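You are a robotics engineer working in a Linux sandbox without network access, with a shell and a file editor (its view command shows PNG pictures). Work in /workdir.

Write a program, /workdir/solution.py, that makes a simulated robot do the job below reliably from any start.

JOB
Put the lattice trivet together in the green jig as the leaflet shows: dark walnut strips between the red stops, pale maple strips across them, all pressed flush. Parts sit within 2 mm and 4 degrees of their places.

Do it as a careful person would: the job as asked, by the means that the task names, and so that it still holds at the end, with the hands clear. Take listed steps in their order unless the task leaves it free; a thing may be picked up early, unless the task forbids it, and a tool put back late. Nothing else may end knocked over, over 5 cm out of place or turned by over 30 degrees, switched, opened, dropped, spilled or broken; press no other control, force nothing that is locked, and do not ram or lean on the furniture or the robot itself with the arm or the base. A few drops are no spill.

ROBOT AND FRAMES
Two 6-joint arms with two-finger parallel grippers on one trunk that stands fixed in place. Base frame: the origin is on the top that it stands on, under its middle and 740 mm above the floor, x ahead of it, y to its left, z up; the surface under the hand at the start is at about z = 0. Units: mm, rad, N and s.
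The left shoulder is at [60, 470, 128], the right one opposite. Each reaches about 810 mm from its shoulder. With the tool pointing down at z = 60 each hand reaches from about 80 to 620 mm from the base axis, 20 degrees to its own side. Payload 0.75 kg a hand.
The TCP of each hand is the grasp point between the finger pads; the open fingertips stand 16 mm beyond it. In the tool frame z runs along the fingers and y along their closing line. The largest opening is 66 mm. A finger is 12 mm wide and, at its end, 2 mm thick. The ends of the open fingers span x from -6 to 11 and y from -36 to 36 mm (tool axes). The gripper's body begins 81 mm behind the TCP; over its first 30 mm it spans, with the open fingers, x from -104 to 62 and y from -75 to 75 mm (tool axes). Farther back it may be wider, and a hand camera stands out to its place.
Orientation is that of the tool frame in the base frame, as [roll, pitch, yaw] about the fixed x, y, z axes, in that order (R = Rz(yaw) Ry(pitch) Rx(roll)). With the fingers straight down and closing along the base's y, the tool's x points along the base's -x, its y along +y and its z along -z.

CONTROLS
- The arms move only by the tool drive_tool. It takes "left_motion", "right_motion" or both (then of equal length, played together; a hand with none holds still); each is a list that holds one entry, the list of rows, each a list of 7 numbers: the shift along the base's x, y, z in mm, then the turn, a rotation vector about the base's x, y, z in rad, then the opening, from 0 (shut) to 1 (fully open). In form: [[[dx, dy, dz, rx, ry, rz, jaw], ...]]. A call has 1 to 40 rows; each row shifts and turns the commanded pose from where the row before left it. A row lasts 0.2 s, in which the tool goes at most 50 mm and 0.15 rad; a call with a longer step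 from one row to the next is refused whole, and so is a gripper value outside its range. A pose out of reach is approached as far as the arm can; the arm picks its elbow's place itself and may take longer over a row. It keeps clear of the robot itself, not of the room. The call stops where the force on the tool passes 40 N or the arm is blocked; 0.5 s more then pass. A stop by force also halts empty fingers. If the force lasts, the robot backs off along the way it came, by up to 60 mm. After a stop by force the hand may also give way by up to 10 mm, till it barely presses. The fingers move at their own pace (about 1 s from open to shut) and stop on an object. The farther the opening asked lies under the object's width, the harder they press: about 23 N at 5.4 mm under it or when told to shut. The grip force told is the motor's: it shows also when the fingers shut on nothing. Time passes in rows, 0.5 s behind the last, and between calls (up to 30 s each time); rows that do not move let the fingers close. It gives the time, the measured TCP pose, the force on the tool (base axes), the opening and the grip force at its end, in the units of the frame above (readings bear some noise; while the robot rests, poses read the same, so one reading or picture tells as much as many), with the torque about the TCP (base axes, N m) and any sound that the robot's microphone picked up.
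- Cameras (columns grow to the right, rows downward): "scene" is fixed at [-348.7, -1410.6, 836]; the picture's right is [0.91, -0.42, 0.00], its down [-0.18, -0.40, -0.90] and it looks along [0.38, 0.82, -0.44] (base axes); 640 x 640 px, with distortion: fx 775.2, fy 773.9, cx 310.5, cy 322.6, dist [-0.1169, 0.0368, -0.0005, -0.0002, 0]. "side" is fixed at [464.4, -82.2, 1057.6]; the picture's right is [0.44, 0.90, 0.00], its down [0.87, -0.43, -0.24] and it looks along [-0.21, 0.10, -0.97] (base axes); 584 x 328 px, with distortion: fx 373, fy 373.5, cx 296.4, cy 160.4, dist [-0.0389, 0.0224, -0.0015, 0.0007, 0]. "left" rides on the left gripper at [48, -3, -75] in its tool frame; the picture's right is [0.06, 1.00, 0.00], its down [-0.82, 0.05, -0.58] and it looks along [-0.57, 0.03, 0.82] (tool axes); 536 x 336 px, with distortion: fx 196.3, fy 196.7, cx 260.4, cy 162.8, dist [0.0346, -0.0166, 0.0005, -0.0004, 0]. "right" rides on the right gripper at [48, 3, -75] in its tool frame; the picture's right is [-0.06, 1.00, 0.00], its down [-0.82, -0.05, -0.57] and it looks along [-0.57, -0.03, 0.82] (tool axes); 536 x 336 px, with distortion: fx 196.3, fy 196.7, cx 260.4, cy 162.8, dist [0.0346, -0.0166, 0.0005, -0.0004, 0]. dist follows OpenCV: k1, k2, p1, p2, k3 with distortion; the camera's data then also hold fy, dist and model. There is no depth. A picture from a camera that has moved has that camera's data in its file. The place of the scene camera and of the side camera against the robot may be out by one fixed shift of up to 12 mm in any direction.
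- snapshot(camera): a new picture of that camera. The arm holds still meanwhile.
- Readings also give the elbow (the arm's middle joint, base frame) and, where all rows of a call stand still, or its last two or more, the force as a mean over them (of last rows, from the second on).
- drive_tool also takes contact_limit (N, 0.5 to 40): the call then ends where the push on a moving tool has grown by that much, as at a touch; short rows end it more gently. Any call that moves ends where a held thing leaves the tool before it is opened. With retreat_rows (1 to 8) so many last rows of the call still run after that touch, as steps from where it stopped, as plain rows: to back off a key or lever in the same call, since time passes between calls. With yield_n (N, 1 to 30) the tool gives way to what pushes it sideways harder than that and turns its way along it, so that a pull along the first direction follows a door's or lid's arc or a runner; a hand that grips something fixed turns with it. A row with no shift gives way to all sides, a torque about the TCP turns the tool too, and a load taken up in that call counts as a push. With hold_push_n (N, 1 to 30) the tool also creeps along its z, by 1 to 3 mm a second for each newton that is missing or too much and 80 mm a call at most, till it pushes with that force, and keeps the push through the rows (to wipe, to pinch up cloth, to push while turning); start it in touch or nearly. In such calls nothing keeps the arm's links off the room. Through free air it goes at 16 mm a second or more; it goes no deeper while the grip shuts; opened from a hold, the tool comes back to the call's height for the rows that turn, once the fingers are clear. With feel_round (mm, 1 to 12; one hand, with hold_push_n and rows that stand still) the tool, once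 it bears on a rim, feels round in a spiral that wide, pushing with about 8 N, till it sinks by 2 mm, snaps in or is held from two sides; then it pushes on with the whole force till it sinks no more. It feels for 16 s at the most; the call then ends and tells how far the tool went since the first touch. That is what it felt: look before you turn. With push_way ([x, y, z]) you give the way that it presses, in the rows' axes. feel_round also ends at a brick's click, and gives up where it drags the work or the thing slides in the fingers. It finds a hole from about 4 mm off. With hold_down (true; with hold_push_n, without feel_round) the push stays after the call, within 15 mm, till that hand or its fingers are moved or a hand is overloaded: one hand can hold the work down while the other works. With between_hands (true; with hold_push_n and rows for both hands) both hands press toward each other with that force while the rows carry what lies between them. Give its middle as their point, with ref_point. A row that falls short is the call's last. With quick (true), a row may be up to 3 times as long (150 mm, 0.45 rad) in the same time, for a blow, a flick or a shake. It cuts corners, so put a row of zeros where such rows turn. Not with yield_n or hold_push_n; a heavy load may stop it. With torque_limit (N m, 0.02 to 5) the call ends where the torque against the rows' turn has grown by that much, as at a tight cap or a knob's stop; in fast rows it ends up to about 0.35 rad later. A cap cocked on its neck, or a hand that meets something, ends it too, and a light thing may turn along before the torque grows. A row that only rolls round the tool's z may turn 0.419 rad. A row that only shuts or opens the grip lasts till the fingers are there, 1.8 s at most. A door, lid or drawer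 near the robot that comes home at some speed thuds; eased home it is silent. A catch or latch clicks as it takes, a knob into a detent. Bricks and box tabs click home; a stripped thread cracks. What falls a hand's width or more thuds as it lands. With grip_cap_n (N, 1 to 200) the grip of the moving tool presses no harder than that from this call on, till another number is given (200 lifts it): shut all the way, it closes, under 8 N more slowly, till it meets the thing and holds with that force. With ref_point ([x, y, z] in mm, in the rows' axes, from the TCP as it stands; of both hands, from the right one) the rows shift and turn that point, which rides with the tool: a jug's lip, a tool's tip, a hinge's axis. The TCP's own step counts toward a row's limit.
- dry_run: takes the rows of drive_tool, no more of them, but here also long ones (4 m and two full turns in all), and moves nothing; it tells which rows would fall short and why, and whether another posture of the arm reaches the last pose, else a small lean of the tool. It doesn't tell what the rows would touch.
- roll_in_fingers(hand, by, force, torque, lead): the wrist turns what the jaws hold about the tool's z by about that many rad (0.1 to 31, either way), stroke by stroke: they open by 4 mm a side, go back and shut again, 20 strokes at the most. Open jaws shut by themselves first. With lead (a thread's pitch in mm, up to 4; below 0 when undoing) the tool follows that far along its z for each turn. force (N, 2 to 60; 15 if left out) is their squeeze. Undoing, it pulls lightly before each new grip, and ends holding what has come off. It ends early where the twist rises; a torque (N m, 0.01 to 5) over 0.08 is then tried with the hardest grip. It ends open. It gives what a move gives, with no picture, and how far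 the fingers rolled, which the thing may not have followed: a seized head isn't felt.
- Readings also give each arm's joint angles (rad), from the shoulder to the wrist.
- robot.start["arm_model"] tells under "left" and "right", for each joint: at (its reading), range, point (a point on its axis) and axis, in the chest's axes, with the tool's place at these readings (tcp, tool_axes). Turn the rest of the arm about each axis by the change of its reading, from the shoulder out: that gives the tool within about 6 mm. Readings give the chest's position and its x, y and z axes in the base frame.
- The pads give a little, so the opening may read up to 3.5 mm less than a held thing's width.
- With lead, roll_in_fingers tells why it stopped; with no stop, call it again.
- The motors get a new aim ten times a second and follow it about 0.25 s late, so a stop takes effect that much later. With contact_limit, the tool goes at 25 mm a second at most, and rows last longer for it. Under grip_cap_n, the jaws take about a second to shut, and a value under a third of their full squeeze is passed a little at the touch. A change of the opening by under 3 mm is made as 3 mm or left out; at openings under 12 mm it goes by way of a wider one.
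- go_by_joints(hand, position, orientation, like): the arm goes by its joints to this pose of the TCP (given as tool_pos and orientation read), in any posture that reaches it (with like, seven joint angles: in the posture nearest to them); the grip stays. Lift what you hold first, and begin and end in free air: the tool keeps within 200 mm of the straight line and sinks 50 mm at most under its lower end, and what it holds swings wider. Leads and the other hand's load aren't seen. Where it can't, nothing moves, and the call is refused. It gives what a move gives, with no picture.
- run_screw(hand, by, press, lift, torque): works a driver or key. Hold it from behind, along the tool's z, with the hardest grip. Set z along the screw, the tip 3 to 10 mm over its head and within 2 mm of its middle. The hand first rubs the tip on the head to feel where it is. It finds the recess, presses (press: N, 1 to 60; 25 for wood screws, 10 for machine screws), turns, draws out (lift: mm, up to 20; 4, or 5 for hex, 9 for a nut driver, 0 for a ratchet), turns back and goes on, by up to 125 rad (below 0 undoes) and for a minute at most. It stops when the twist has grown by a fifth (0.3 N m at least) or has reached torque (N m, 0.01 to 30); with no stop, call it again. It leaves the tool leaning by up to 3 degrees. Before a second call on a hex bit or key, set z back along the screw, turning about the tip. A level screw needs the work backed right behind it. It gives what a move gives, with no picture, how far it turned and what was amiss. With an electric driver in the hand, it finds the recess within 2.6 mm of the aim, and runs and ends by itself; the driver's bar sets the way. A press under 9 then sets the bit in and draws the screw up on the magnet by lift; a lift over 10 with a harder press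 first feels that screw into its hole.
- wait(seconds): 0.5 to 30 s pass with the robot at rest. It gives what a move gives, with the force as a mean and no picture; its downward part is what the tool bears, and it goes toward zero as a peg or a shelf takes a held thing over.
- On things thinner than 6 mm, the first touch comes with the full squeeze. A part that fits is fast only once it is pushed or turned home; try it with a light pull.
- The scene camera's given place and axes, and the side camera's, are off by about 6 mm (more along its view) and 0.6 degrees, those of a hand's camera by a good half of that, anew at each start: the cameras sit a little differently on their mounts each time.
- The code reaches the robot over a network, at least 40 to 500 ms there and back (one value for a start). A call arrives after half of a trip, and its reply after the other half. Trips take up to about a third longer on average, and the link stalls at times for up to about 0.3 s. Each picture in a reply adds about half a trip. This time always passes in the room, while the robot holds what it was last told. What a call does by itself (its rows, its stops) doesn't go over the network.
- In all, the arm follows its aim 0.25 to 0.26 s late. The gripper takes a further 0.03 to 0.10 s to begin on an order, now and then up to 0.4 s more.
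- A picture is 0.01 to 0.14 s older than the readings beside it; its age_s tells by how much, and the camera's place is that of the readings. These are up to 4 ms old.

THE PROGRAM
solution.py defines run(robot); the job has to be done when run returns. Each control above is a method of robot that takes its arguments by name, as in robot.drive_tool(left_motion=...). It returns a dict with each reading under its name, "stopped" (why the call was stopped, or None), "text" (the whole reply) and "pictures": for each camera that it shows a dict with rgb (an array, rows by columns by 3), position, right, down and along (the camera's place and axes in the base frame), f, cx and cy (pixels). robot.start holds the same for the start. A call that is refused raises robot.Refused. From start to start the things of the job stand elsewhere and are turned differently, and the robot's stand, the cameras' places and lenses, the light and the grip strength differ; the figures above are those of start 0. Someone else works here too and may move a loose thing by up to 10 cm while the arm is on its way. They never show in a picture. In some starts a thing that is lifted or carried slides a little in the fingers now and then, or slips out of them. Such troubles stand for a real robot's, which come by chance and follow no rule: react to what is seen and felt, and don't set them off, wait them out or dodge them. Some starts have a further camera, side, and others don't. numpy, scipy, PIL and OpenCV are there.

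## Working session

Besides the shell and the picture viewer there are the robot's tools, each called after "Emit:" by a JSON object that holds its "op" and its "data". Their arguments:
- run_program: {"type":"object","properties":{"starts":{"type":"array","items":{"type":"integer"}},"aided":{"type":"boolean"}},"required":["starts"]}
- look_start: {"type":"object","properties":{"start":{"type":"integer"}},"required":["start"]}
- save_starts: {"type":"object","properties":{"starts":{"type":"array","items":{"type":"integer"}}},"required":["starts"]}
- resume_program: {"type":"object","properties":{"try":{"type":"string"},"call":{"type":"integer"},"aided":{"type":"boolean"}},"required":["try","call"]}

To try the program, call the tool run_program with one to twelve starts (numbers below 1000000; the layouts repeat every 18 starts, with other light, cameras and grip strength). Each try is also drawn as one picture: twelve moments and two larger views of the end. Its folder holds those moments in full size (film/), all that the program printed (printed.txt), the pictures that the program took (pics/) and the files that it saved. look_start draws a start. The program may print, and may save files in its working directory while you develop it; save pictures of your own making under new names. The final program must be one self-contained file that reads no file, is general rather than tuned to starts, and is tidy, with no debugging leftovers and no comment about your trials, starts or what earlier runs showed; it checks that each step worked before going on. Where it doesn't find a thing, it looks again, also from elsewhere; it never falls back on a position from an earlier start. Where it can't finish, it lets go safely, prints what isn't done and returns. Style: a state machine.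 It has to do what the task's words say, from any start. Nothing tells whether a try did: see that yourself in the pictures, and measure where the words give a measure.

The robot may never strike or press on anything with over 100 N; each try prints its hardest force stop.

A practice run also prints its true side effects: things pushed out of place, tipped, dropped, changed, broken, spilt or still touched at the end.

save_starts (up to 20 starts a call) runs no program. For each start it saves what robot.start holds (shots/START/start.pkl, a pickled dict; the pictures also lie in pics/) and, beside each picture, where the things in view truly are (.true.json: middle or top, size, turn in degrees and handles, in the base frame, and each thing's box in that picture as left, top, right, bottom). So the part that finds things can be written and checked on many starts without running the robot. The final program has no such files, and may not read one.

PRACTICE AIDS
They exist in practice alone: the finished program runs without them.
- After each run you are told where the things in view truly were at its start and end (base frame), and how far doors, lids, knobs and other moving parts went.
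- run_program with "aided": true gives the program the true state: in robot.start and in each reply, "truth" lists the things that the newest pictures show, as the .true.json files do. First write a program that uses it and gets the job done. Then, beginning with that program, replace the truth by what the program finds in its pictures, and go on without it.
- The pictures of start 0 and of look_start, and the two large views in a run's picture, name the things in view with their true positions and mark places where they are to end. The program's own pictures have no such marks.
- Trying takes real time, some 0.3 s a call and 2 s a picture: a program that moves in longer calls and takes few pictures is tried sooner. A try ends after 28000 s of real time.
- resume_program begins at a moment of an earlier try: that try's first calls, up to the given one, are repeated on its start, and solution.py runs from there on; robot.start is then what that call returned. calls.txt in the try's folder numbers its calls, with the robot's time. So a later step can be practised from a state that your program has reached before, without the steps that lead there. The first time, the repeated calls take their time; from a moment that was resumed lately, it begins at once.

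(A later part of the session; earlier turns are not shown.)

Emit:
{"op": "run_program", "data": {"starts": [600,601,602,603,604,605,606,607,608,609,610,611]}}

```text
start 600: the program ran to its end; ended at 664 s after 467 calls; force stops 0; side effects: none; picture: runs/052_start600/film.png
truly, at the start (base frame, mm): long walnut strip middle [260.0, 89.0, 9.0], turned -3.0 degrees; long walnut strip middle [313.0, 190.0, 9.0], turned -4.0 degrees; long walnut strip middle [296.0, 226.0, 9.0], turned 0.0 degrees; short walnut strip middle [236.0, 135.0, 9.0], turned 10.0 degrees; short walnut strip middle [296.0, 286.0, 9.0], turned -13.0 degrees; long maple strip middle [237.0, -245.0, 9.0], turned 0.0 degrees; long maple strip middle [242.0, -330.0, 9.0], turned -6.0 degrees; long maple strip middle [255.0, -379.0, 9.0], turned -2.0 degrees; short maple strip middle [250.0, -281.0, 9.0], turned -1.0 degrees; short maple strip middle [317.0, -426.0, 9.0], turned 14.0 degrees; leaflet middle [530.0, -131.0, 133.0], turned -90.0 degrees; buffing cloth middle [290.0, 465.0, 21.0], its own corners [[301.0, 462.0, 1.0], [313.0, 539.0, 1.0], [216.0, 479.0, 1.0], [255.0, 345.0, 10.0]], 19% lying open
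truly, at the end (base frame, mm): long walnut strip middle [313.0, -70.0, 21.0], turned -90.0 degrees; long walnut strip middle [229.0, -70.0, 21.0], turned -90.0 degrees; long walnut strip middle [271.0, -70.0, 21.0], turned -90.0 degrees; short walnut strip middle [187.0, -70.0, 21.0], turned -90.0 degrees; short walnut strip middle [355.0, -70.0, 21.0], turned -90.0 degrees; long maple strip middle [271.0, -112.0, 21.0], turned 0.0 degrees; long maple strip middle [271.0, -70.0, 21.0], turned 0.0 degrees; long maple strip middle [271.0, -28.0, 21.0], turned -180.0 degrees; short maple strip middle [271.0, -154.0, 21.0], turned 0.0 degrees; short maple strip middle [271.0, 14.0, 21.0], turned 0.0 degrees; buffing cloth middle [290.0, 465.0, 21.0], its own corners [[301.0, 462.0, 1.0], [313.0, 539.0, 1.0], [216.0, 479.0, 1.0], [255.0, 345.0, 10.0]], 19% lying open; leaflet middle [530.0, -131.0, 133.0], turned -90.0 degrees; tread board middle [146.0, -786.0, 9.0], turned 0.0 degrees; cork rubbing block middle [416.0, 810.0, 25.0], turned -70.0 degrees
All ten strips lie flush in their places.

start 601: the program ran to its end; ended at 914 s after 517 calls; force stops 0; side effects: none; picture: runs/052_start601/film.png
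truly, at the start (base frame, mm): long walnut strip middle [358.0, 201.0, 9.0], turned -4.0 degrees; long walnut strip middle [321.0, 298.0, 9.0], turned -1.0 degrees; long walnut strip middle [360.0, 341.0, 9.0], turned 2.0 degrees; short walnut strip middle [322.0, 261.0, 9.0], turned -1.0 degrees; short walnut strip middle [278.0, 398.0, 9.0], turned -17.0 degrees; long maple strip middle [330.0, -136.0, 9.0], turned 3.0 degrees; long maple strip middle [371.0, -235.0, 9.0], turned 2.0 degrees; long maple strip middle [359.0, -271.0, 9.0], turned 0.0 degrees; short maple strip middle [284.0, -185.0, 9.0], turned 4.0 degrees; short maple strip middle [386.0, -364.0, 9.0], turned -120.0 degrees; leaflet middle [630.0, 20.0, 133.0], turned -89.0 degrees; buffing cloth middle [390.0, 565.0, 21.0], its own corners [[401.0, 562.0, 1.0], [413.0, 639.0, 1.0], [316.0, 579.0, 1.0], [355.0, 445.0, 10.0]], 19% lying open
truly, at the end (base frame, mm): long walnut strip middle [413.0, 30.0, 21.0], turned -90.0 degrees; long walnut strip middle [329.0, 31.0, 21.0], turned -90.0 degrees; long walnut strip middle [371.0, 30.0, 21.0], turned -90.0 degrees; short walnut strip middle [287.0, 30.0, 21.0], turned -90.0 degrees; short walnut strip middle [455.0, 30.0, 21.0], turned -90.0 degrees; long maple strip middle [371.0, -12.0, 21.0], turned 0.0 degrees; long maple strip middle [371.0, 30.0, 21.0], turned 0.0 degrees; long maple strip middle [371.0, 72.0, 21.0], turned 180.0 degrees; short maple strip middle [371.0, -54.0, 21.0], turned 0.0 degrees; short maple strip middle [371.0, 114.0, 21.0], turned 0.0 degrees; buffing cloth middle [390.0, 565.0, 21.0], its own corners [[401.0, 562.0, 1.0], [413.0, 639.0, 1.0], [316.0, 579.0, 1.0], [355.0, 445.0, 10.0]], 19% lying open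; tread board middle [246.0, -686.0, 9.0], turned 0.0 degrees; leg board middle [301.0, -855.0, 60.0], turned -92.0 degrees
The strip no longer lies as it did.
CARRY: stopped in row 6 (right hand): the held thing left the tool; the commanded pose is now the measured one
The strip no longer lies as it did.
All ten strips lie flush in their places.

start 602: the program ran to its end; ended at 650 s after 443 calls; force stops 0; side effects: none; picture: runs/052_start602/film.png
truly, at the start (base frame, mm): long walnut strip middle [363.0, 202.0, 9.0], turned -4.0 degrees; long walnut strip middle [279.0, 283.0, 9.0], turned 1.0 degrees; long walnut strip middle [416.0, 335.0, 9.0], turned 1.0 degrees; short walnut strip middle [357.0, 245.0, 9.0], turned -2.0 degrees; short walnut strip middle [442.0, 417.0, 9.0], turned 25.0 degrees; long maple strip middle [341.0, -127.0, 9.0], turned 0.0 degrees; long maple strip middle [357.0, -225.0, 9.0], turned 2.0 degrees; long maple strip middle [359.0, -264.0, 9.0], turned 2.0 degrees; short maple strip middle [382.0, -173.0, 9.0], turned 9.0 degrees; short maple strip middle [350.0, -337.0, 9.0], turned -27.0 degrees; leaflet middle [622.0, 52.0, 133.0], turned -89.0 degrees; buffing cloth middle [390.0, 565.0, 21.0], its own corners [[401.0, 562.0, 1.0], [413.0, 639.0, 1.0], [317.0, 579.0, 1.0], [355.0, 445.0, 10.0]], 19% lying open
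truly, at the end (base frame, mm): long walnut strip middle [371.0, 30.0, 21.0], turned -90.0 degrees; long walnut strip middle [329.0, 30.0, 21.0], turned -90.0 degrees; long walnut strip middle [413.0, 30.0, 21.0], turned -90.0 degrees; short walnut strip middle [287.0, 30.0, 21.0], turned -90.0 degrees; short walnut strip middle [455.0, 30.0, 21.0], turned -90.0 degrees; long maple strip middle [371.0, -12.0, 21.0], turned 0.0 degrees; long maple strip middle [371.0, 30.0, 21.0], turned 0.0 degrees; long maple strip middle [371.0, 72.0, 21.0], turned 180.0 degrees; short maple strip middle [371.0, -54.0, 21.0], turned 0.0 degrees; short maple strip middle [371.0, 114.0, 21.0], turned 180.0 degrees; buffing cloth middle [390.0, 565.0, 21.0], its own corners [[401.0, 562.0, 1.0], [413.0, 639.0, 1.0], [317.0, 579.0, 1.0], [355.0, 445.0, 10.0]], 19% lying open; tread board middle [246.0, -686.0, 9.0], turned -1.0 degrees; leg board middle [301.0, -855.0, 60.0], turned -92.0 degrees
All ten strips lie flush in their places.

start 603: the program ran to its end; ended at 710 s after 501 calls; force stops 0; side effects: none; picture: runs/052_start603/film.png
truly, at the start (base frame, mm): long walnut strip middle [359.0, 95.0, 9.0], turned -7.0 degrees; long walnut strip middle [290.0, 196.0, 9.0], turned -3.0 degrees; long walnut strip middle [345.0, 243.0, 9.0], turned 0.0 degrees; short walnut strip middle [335.0, 145.0, 9.0], turned 2.0 degrees; short walnut strip middle [425.0, 294.0, 9.0], turned 16.0 degrees; long maple strip middle [271.0, -217.0, 9.0], turned 0.0 degrees; long maple strip middle [342.0, -317.0, 9.0], turned -3.0 degrees; long maple strip middle [257.0, -397.0, 9.0], turned -4.0 degrees; short maple strip middle [349.0, -274.0, 9.0],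 turned -1.0 degrees; short maple strip middle [354.0, -471.0, 9.0], turned -167.0 degrees; leaflet middle [580.0, -114.0, 133.0], turned -89.0 degrees; buffing cloth middle [340.0, 465.0, 21.0], its own corners [[351.0, 462.0, 1.0], [363.0, 539.0, 1.0], [266.0, 479.0, 1.0], [305.0, 345.0, 10.0]], 19% lying open
truly, at the end (base frame, mm): long walnut strip middle [363.0, -70.0, 21.0], turned -90.0 degrees; long walnut strip middle [279.0, -70.0, 21.0], turned -90.0 degrees; long walnut strip middle [321.0, -70.0, 21.0], turned -90.0 degrees; short walnut strip middle [237.0, -70.0, 21.0], turned -90.0 degrees; short walnut strip middle [405.0, -70.0, 21.0], turned -90.0 degrees; long maple strip middle [321.0, -112.0, 21.0], turned 0.0 degrees; long maple strip middle [321.0, -70.0, 21.0], turned 0.0 degrees; long maple strip middle [321.0, -28.0, 21.0], turned 0.0 degrees; short maple strip middle [321.0, -154.0, 21.0], turned 0.0 degrees; short maple strip middle [321.0, 14.0, 21.0], turned -180.0 degrees; buffing cloth middle [340.0, 465.0, 21.0], its own corners [[351.0, 462.0, 1.0], [363.0, 539.0, 1.0], [266.0, 479.0, 1.0], [305.0, 345.0, 10.0]], 19% lying open; tread board middle [196.0, -786.0, 9.0], turned 0.0 degrees; cork rubbing block middle [466.0, 810.0, 25.0], turned -70.0 degrees
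The strip no longer lies as it did.
The strip has shifted in the fingers.
GRIP: the arm fell short of its aim
All ten strips lie flush in their places.

start 604: the program ran to its end; ended at 690 s after 504 calls; force stops 0; side effects: none; picture: runs/052_start604/film.png
truly, at the start (base frame, mm): long walnut strip middle [284.0, 46.0, 9.0], turned -4.0 degrees; long walnut strip middle [269.0, 130.0, 9.0], turned 1.0 degrees; long walnut strip middle [331.0, 174.0, 9.0], turned -1.0 degrees; short walnut strip middle [207.0, 89.0, 9.0], turned 6.0 degrees; short walnut strip middle [276.0, 259.0, 9.0], turned 13.0 degrees; long maple strip middle [274.0, -283.0, 9.0], turned -8.0 degrees; long maple strip middle [223.0, -377.0, 9.0], turned 2.0 degrees; long maple strip middle [317.0, -419.0, 9.0], turned -1.0 degrees; short maple strip middle [286.0, -339.0, 9.0], turned -3.0 degrees; short maple strip middle [301.0, -487.0, 9.0], turned -33.0 degrees; leaflet middle [517.0, -183.0, 133.0], turned -90.0 degrees; buffing cloth middle [290.0, 415.0, 21.0], its own corners [[301.0, 412.0, 1.0], [313.0, 489.0, 1.0], [216.0, 429.0, 1.0], [255.0, 295.0, 10.0]], 19% lying open
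truly, at the end (base frame, mm): long walnut strip middle [271.0, -120.0, 21.0], turned -90.0 degrees; long walnut strip middle [313.0, -120.0, 21.0], turned -90.0 degrees; long walnut strip middle [229.0, -120.0, 21.0], turned -90.0 degrees; short walnut strip middle [187.0, -120.0, 21.0], turned -90.0 degrees; short walnut strip middle [355.0, -120.0, 21.0], turned -90.0 degrees; long maple strip middle [271.0, -162.0, 21.0], turned 0.0 degrees; long maple strip middle [271.0, -78.0, 21.0], turned -180.0 degrees; long maple strip middle [271.0, -120.0, 21.0], turned 0.0 degrees; short maple strip middle [271.0, -204.0, 21.0], turned 0.0 degrees; short maple strip middle [270.0, -36.0, 21.0], turned 0.0 degrees; buffing cloth middle [290.0, 415.0, 21.0], its own corners [[301.0, 412.0, 1.0], [313.0, 489.0, 1.0], [216.0, 429.0, 1.0], [255.0, 295.0, 10.0]], 19% lying open; leaflet middle [517.0, -183.0, 133.0], turned -90.0 degrees
The strip no longer lies as it did.
The strip has shifted in the fingers.
All ten strips lie flush in their places.

start 605: the program ran to its end; ended at 758 s after 525 calls; force stops 0; side effects: none; picture: runs/052_start605/film.png
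truly, at the start (base frame, mm): long walnut strip middle [298.0, 96.0, 9.0], turned -173.0 degrees; long walnut strip middle [286.0, 191.0, 9.0], turned 178.0 degrees; long walnut strip middle [363.0, 234.0, 9.0], turned 177.0 degrees; short walnut strip middle [296.0, 146.0, 9.0], turned 4.0 degrees; short walnut strip middle [391.0, 315.0, 9.0], turned 17.0 degrees; long maple strip middle [321.0, -236.0, 9.0], turned 0.0 degrees; long maple strip middle [212.0, -336.0, 9.0], turned 1.0 degrees; long maple strip middle [267.0, -405.0, 9.0], turned -17.0 degrees; short maple strip middle [228.0, -277.0, 9.0], turned 5.0 degrees; short maple strip middle [408.0, -511.0, 9.0], turned 152.0 degrees; leaflet middle [567.0, -61.0, 133.0], turned -89.0 degrees; buffing cloth middle [340.0, 465.0, 21.0], its own corners [[351.0, 462.0, 1.0], [363.0, 539.0, 1.0], [267.0, 479.0, 1.0], [305.0, 345.0, 10.0]], 19% lying open
truly, at the end (base frame, mm): long walnut strip middle [321.0, -70.0, 21.0], turned 90.0 degrees; long walnut strip middle [279.0, -70.0, 21.0], turned 90.0 degrees; long walnut strip middle [363.0, -70.0, 21.0], turned 90.0 degrees; short walnut strip middle [237.0, -70.0, 21.0], turned -90.0 degrees; short walnut strip middle [405.0, -70.0, 21.0], turned -90.0 degrees; long maple strip middle [321.0, -112.0, 21.0], turned 0.0 degrees; long maple strip middle [321.0, -70.0, 21.0], turned -180.0 degrees; long maple strip middle [320.0, -28.0, 21.0], turned -180.0 degrees; short maple strip middle [321.0, -155.0, 21.0], turned 0.0 degrees; short maple strip middle [320.0, 14.0, 21.0], turned 180.0 degrees; buffing cloth middle [340.0, 465.0, 21.0], its own corners [[351.0, 462.0, 1.0], [363.0, 539.0, 1.0], [267.0, 479.0, 1.0], [305.0, 345.0, 10.0]],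 19% lying open; tread board middle [196.0, -786.0, 9.0], turned -1.0 degrees
The long walnut strip in row -1 is not in its place.
The strip no longer lies as it did.
CARRY: stopped in row 7 (left hand): the held thing left the tool; the commanded pose is now the measured one
All ten strips lie flush in their places.

start 606: the program ran to its end; ended at 666 s after 403 calls; force stops 0; side effects: none; picture: runs/052_start606/film.png
truly, at the start (base frame, mm): long walnut strip middle [315.0, 89.0, 9.0], turned -2.0 degrees; long walnut strip middle [233.0, 199.0, 9.0], turned 0.0 degrees; long walnut strip middle [302.0, 238.0, 9.0], turned 4.0 degrees; short walnut strip middle [305.0, 132.0, 9.0], turned -4.0 degrees; short walnut strip middle [399.0, 295.0, 9.0], turned 168.0 degrees; long maple strip middle [327.0, -241.0, 9.0], turned 6.0 degrees; long maple strip middle [348.0, -316.0, 9.0], turned 180.0 degrees; long maple strip middle [267.0, -374.0, 9.0], turned -8.0 degrees; short maple strip middle [300.0, -281.0, 9.0], turned -1.0 degrees; short maple strip middle [353.0, -464.0, 9.0], turned -42.0 degrees; leaflet middle [575.0, -37.0, 133.0], turned -89.0 degrees; buffing cloth middle [340.0, 465.0, 21.0], its own corners [[351.0, 462.0, 1.0], [363.0, 539.0, 1.0], [266.0, 479.0, 1.0], [305.0, 345.0, 10.0]], 19% lying open
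truly, at the end (base frame, mm): long walnut strip middle [363.0, -70.0, 21.0], turned -90.0 degrees; long walnut strip middle [279.0, -70.0, 21.0], turned -90.0 degrees; long walnut strip middle [321.0, -70.0, 21.0], turned -90.0 degrees; short walnut strip middle [237.0, -70.0, 21.0], turned -90.0 degrees; short walnut strip middle [405.0, -70.0, 21.0], turned 90.0 degrees; long maple strip middle [321.0, -112.0, 21.0], turned 0.0 degrees; long maple strip middle [321.0, -70.0, 21.0], turned -180.0 degrees; long maple strip middle [321.0, -28.0, 21.0], turned 0.0 degrees; short maple strip middle [321.0, -154.0, 21.0], turned 0.0 degrees; short maple strip middle [320.0, 14.0, 21.0], turned 0.0 degrees; buffing cloth middle [340.0, 465.0, 21.0], its own corners [[351.0, 462.0, 1.0], [363.0, 539.0, 1.0], [266.0, 479.0, 1.0], [305.0, 345.0, 10.0]], 19% lying open; tread board middle [196.0, -786.0, 9.0], turned 0.0 degrees
All ten strips lie flush in their places.

start 607: the program ran to its end; ended at 613 s after 419 calls; force stops 0; side effects: none; picture: runs/052_start607/film.png
truly, at the start (base frame, mm): long walnut strip middle [338.0, 143.0, 9.0], turned -8.0 degrees; long walnut strip middle [265.0, 232.0, 9.0], turned -4.0 degrees; long walnut strip middle [368.0, 282.0, 9.0], turned 5.0 degrees; short walnut strip middle [300.0, 191.0, 9.0], turned -1.0 degrees; short walnut strip middle [230.0, 362.0, 9.0], turned 32.0 degrees; long maple strip middle [315.0, -188.0, 9.0], turned 5.0 degrees; long maple strip middle [310.0, -278.0, 9.0], turned -5.0 degrees; long maple strip middle [302.0, -333.0, 9.0], turned 2.0 degrees; short maple strip middle [331.0, -235.0, 9.0], turned 3.0 degrees; short maple strip middle [315.0, -381.0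, 9.0], turned -15.0 degrees; leaflet middle [566.0, -76.0, 133.0], turned -88.0 degrees; buffing cloth middle [340.0, 515.0, 21.0], its own corners [[351.0, 512.0, 1.0], [363.0, 589.0, 1.0], [267.0, 529.0, 1.0], [305.0, 395.0, 10.0]], 19% lying open
truly, at the end (base frame, mm): long walnut strip middle [321.0, -20.0, 21.0], turned -90.0 degrees; long walnut strip middle [279.0, -20.0, 21.0], turned -90.0 degrees; long walnut strip middle [363.0, -20.0, 21.0], turned -90.0 degrees; short walnut strip middle [237.0, -20.0, 21.0], turned -90.0 degrees; short walnut strip middle [405.0, -20.0, 21.0], turned -90.0 degrees; long maple strip middle [321.0, -62.0, 21.0], turned 0.0 degrees; long maple strip middle [321.0, -20.0, 21.0], turned 0.0 degrees; long maple strip middle [321.0, 22.0, 21.0], turned 0.0 degrees; short maple strip middle [321.0, -104.0, 21.0], turned 0.0 degrees; short maple strip middle [320.0, 65.0, 21.0], turned -180.0 degrees; buffing cloth middle [340.0, 515.0, 21.0], its own corners [[351.0, 512.0, 1.0], [363.0, 589.0, 1.0], [267.0, 529.0, 1.0], [305.0, 395.0, 10.0]], 19% lying open; tread board middle [196.0, -736.0, 9.0], turned -1.0 degrees
All ten strips lie flush in their places.

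start 608: the program ran to its end; ended at 708 s after 462 calls; force stops 0; side effects: none; picture: runs/052_start608/film.png
truly, at the start (base frame, mm): long walnut strip middle [195.0, 92.0, 9.0], turned 2.0 degrees; long walnut strip middle [342.0, 182.0, 9.0], turned -3.0 degrees; long walnut strip middle [289.0, 221.0, 9.0], turned 0.0 degrees; short walnut strip middle [222.0, 137.0, 9.0], turned -8.0 degrees; short walnut strip middle [250.0, 300.0, 9.0], turned 162.0 degrees; long maple strip middle [311.0, -228.0, 9.0], turned 0.0 degrees; long maple strip middle [232.0, -335.0, 9.0], turned -1.0 degrees; long maple strip middle [328.0, -403.0, 9.0], turned -2.0 degrees; short maple strip middle [317.0, -300.0, 9.0], turned 3.0 degrees; short maple strip middle [231.0, -520.0, 9.0], turned 77.0 degrees; leaflet middle [563.0, -172.0, 133.0], turned -89.0 degrees; buffing cloth middle [340.0, 465.0, 21.0], its own corners [[351.0, 462.0, 1.0], [363.0, 539.0, 1.0], [266.0, 479.0, 1.0], [305.0, 345.0, 10.0]], 19% lying open
truly, at the end (base frame, mm): long walnut strip middle [363.0, -70.0, 21.0], turned -90.0 degrees; long walnut strip middle [321.0, -70.0, 21.0], turned -90.0 degrees; long walnut strip middle [279.0, -70.0, 21.0], turned -90.0 degrees; short walnut strip middle [237.0, -70.0, 21.0], turned -90.0 degrees; short walnut strip middle [405.0, -70.0, 21.0], turned 90.0 degrees; long maple strip middle [321.0, -112.0, 21.0], turned 0.0 degrees; long maple strip middle [321.0, -28.0, 21.0], turned 0.0 degrees; long maple strip middle [321.0, -70.0, 21.0], turned 0.0 degrees; short maple strip middle [321.0, -154.0, 21.0], turned 0.0 degrees; short maple strip middle [321.0, 14.0, 21.0], turned 180.0 degrees; buffing cloth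 middle [340.0, 465.0, 21.0], its own corners [[351.0, 462.0, 1.0], [363.0, 539.0, 1.0], [266.0, 479.0, 1.0], [305.0, 345.0, 10.0]], 19% lying open; leaflet middle [563.0, -172.0, 133.0], turned -89.0 degrees; tread board middle [196.0, -786.0, 9.0], turned 0.0 degrees; cork rubbing block middle [466.0, 810.0, 25.0], turned -70.0 degrees
All ten strips lie flush in their places.

start 609: the program ran to its end; ended at 652 s after 455 calls; force stops 0; side effects: none; picture: runs/052_start609/film.png
truly, at the start (base frame, mm): long walnut strip middle [189.0, 81.0, 9.0], turned 5.0 degrees; long walnut strip middle [234.0, 191.0, 9.0], turned 0.0 degrees; long walnut strip middle [219.0, 229.0, 9.0], turned 2.0 degrees; short walnut strip middle [278.0, 126.0, 9.0], turned 2.0 degrees; short walnut strip middle [300.0, 295.0, 9.0], turned 32.0 degrees; long maple strip middle [206.0, -222.0, 9.0], turned -2.0 degrees; long maple strip middle [175.0, -317.0, 9.0], turned -2.0 degrees; long maple strip middle [260.0, -355.0, 9.0], turned 0.0 degrees; short maple strip middle [326.0, -268.0, 9.0], turned 7.0 degrees; short maple strip middle [246.0, -446.0, 9.0], turned -114.0 degrees; leaflet middle [530.0, -94.0, 133.0], turned -90.0 degrees; buffing cloth middle [290.0, 465.0, 21.0], its own corners [[301.0, 462.0, 1.0], [313.0, 539.0, 1.0], [216.0, 479.0, 1.0], [255.0, 345.0, 10.0]], 19% lying open
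truly, at the end (base frame, mm): long walnut strip middle [313.0, -70.0, 21.0], turned -90.0 degrees; long walnut strip middle [229.0, -70.0, 21.0], turned -90.0 degrees; long walnut strip middle [271.0, -70.0, 21.0], turned -90.0 degrees; short walnut strip middle [187.0, -70.0, 21.0], turned -90.0 degrees; short walnut strip middle [355.0, -70.0, 21.0], turned -90.0 degrees; long maple strip middle [271.0, -112.0, 21.0], turned 0.0 degrees; long maple strip middle [271.0, -28.0, 21.0], turned -180.0 degrees; long maple strip middle [271.0, -70.0, 21.0], turned 0.0 degrees; short maple strip middle [271.0, -154.0, 21.0], turned 0.0 degrees; short maple strip middle [270.0, 14.0, 21.0], turned -180.0 degrees; buffing cloth middle [290.0, 465.0, 21.0], its own corners [[301.0, 462.0, 1.0], [313.0, 539.0, 1.0], [216.0, 479.0, 1.0], [255.0, 345.0, 10.0]], 19% lying open; tread board middle [146.0, -786.0, 9.0], turned 0.0 degrees; cork rubbing block middle [416.0, 810.0, 25.0], turned -70.0 degrees; leaflet middle [530.0, -94.0, 133.0], turned -90.0 degrees
All ten strips lie flush in their places.

start 610: the program ran to its end; ended at 861 s after 488 calls; force stops 0; side effects: none; picture: runs/052_start610/film.png
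truly, at the start (base frame, mm): long walnut strip middle [317.0, 37.0, 9.0], turned 8.0 degrees; long walnut strip middle [380.0, 133.0, 9.0], turned 3.0 degrees; long walnut strip middle [355.0, 185.0, 9.0], turned -3.0 degrees; short walnut strip middle [292.0, 87.0, 9.0], turned 2.0 degrees; short walnut strip middle [284.0, 255.0, 9.0], turned 15.0 degrees; long maple strip middle [348.0, -288.0, 9.0], turned 1.0 degrees; long maple strip middle [475.0, -381.0, 9.0], turned 2.0 degrees; long maple strip middle [348.0, -434.0, 9.0], turned 11.0 degrees; short maple strip middle [303.0, -336.0, 9.0], turned -2.0 degrees; short maple strip middle [486.0, -545.0, 9.0], turned 7.0 degrees; leaflet middle [623.0, -54.0, 133.0], turned -92.0 degrees; buffing cloth middle [390.0, 415.0, 21.0], its own corners [[401.0, 412.0, 1.0], [413.0, 489.0, 1.0], [316.0, 429.0, 1.0], [355.0, 295.0, 10.0]], 19% lying open
truly, at the end (base frame, mm): long walnut strip middle [371.0, -119.0, 21.0], turned 90.0 degrees; long walnut strip middle [329.0, -119.0, 21.0], turned -90.0 degrees; long walnut strip middle [413.0, -119.0, 21.0], turned -90.0 degrees; short walnut strip middle [287.0, -120.0, 21.0], turned -90.0 degrees; short walnut strip middle [455.0, -120.0, 21.0], turned -90.0 degrees; long maple strip middle [371.0, -162.0, 21.0], turned 0.0 degrees; long maple strip middle [371.0, -78.0, 21.0], turned 0.0 degrees; long maple strip middle [371.0, -120.0, 21.0], turned 0.0 degrees; short maple strip middle [371.0, -204.0, 21.0], turned 0.0 degrees; short maple strip middle [371.0, -35.0, 21.0], turned 0.0 degrees; buffing cloth middle [390.0, 415.0, 21.0], its own corners [[401.0, 412.0, 1.0], [413.0, 489.0, 1.0], [316.0, 429.0, 1.0], [355.0, 295.0, 10.0]], 19% lying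 open; tread board middle [246.0, -836.0, 9.0], turned 0.0 degrees
The strip no longer lies as it did.
All ten strips lie flush in their places.

start 611: the program ran to its end; ended at 612 s after 442 calls; force stops 0; side effects: none; picture: runs/052_start611/film.png
truly, at the start (base frame, mm): long walnut strip middle [290.0, 150.0, 9.0], turned -5.0 degrees; long walnut strip middle [261.0, 229.0, 9.0], turned -3.0 degrees; long walnut strip middle [242.0, 275.0, 9.0], turned -6.0 degrees; short walnut strip middle [250.0, 191.0, 9.0], turned -1.0 degrees; short walnut strip middle [173.0, 376.0, 9.0], turned 7.0 degrees; long maple strip middle [249.0, -184.0, 9.0], turned 5.0 degrees; long maple strip middle [223.0, -268.0, 9.0], turned -1.0 degrees; long maple strip middle [268.0, -326.0, 9.0], turned -4.0 degrees; short maple strip middle [224.0, -226.0, 9.0], turned -1.0 degrees; short maple strip middle [295.0, -433.0, 9.0], turned 125.0 degrees; leaflet middle [520.0, -13.0, 133.0], turned -86.0 degrees; buffing cloth middle [290.0, 515.0, 21.0], its own corners [[301.0, 512.0, 1.0], [313.0, 589.0, 1.0], [217.0, 529.0, 1.0], [255.0, 395.0, 10.0]], 19% lying open
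truly, at the end (base frame, mm): long walnut strip middle [313.0, -20.0, 21.0], turned -90.0 degrees; long walnut strip middle [271.0, -20.0, 21.0], turned -90.0 degrees; long walnut strip middle [229.0, -20.0, 21.0], turned -90.0 degrees; short walnut strip middle [187.0, -20.0, 21.0], turned -90.0 degrees; short walnut strip middle [355.0, -20.0, 21.0], turned 90.0 degrees; long maple strip middle [271.0, -62.0, 21.0], turned 0.0 degrees; long maple strip middle [271.0, -20.0, 21.0], turned 0.0 degrees; long maple strip middle [271.0, 22.0, 21.0], turned 0.0 degrees; short maple strip middle [271.0, -104.0, 21.0], turned 0.0 degrees; short maple strip middle [270.0, 64.0, 21.0], turned 180.0 degrees; buffing cloth middle [290.0, 515.0, 21.0], its own corners [[301.0, 512.0, 1.0], [313.0, 589.0, 1.0], [217.0, 529.0, 1.0], [255.0, 395.0, 10.0]], 19% lying open; tread board middle [146.0, -736.0, 9.0], turned -1.0 degrees
The strip no longer lies as it did.
All ten strips lie flush in their places.
```

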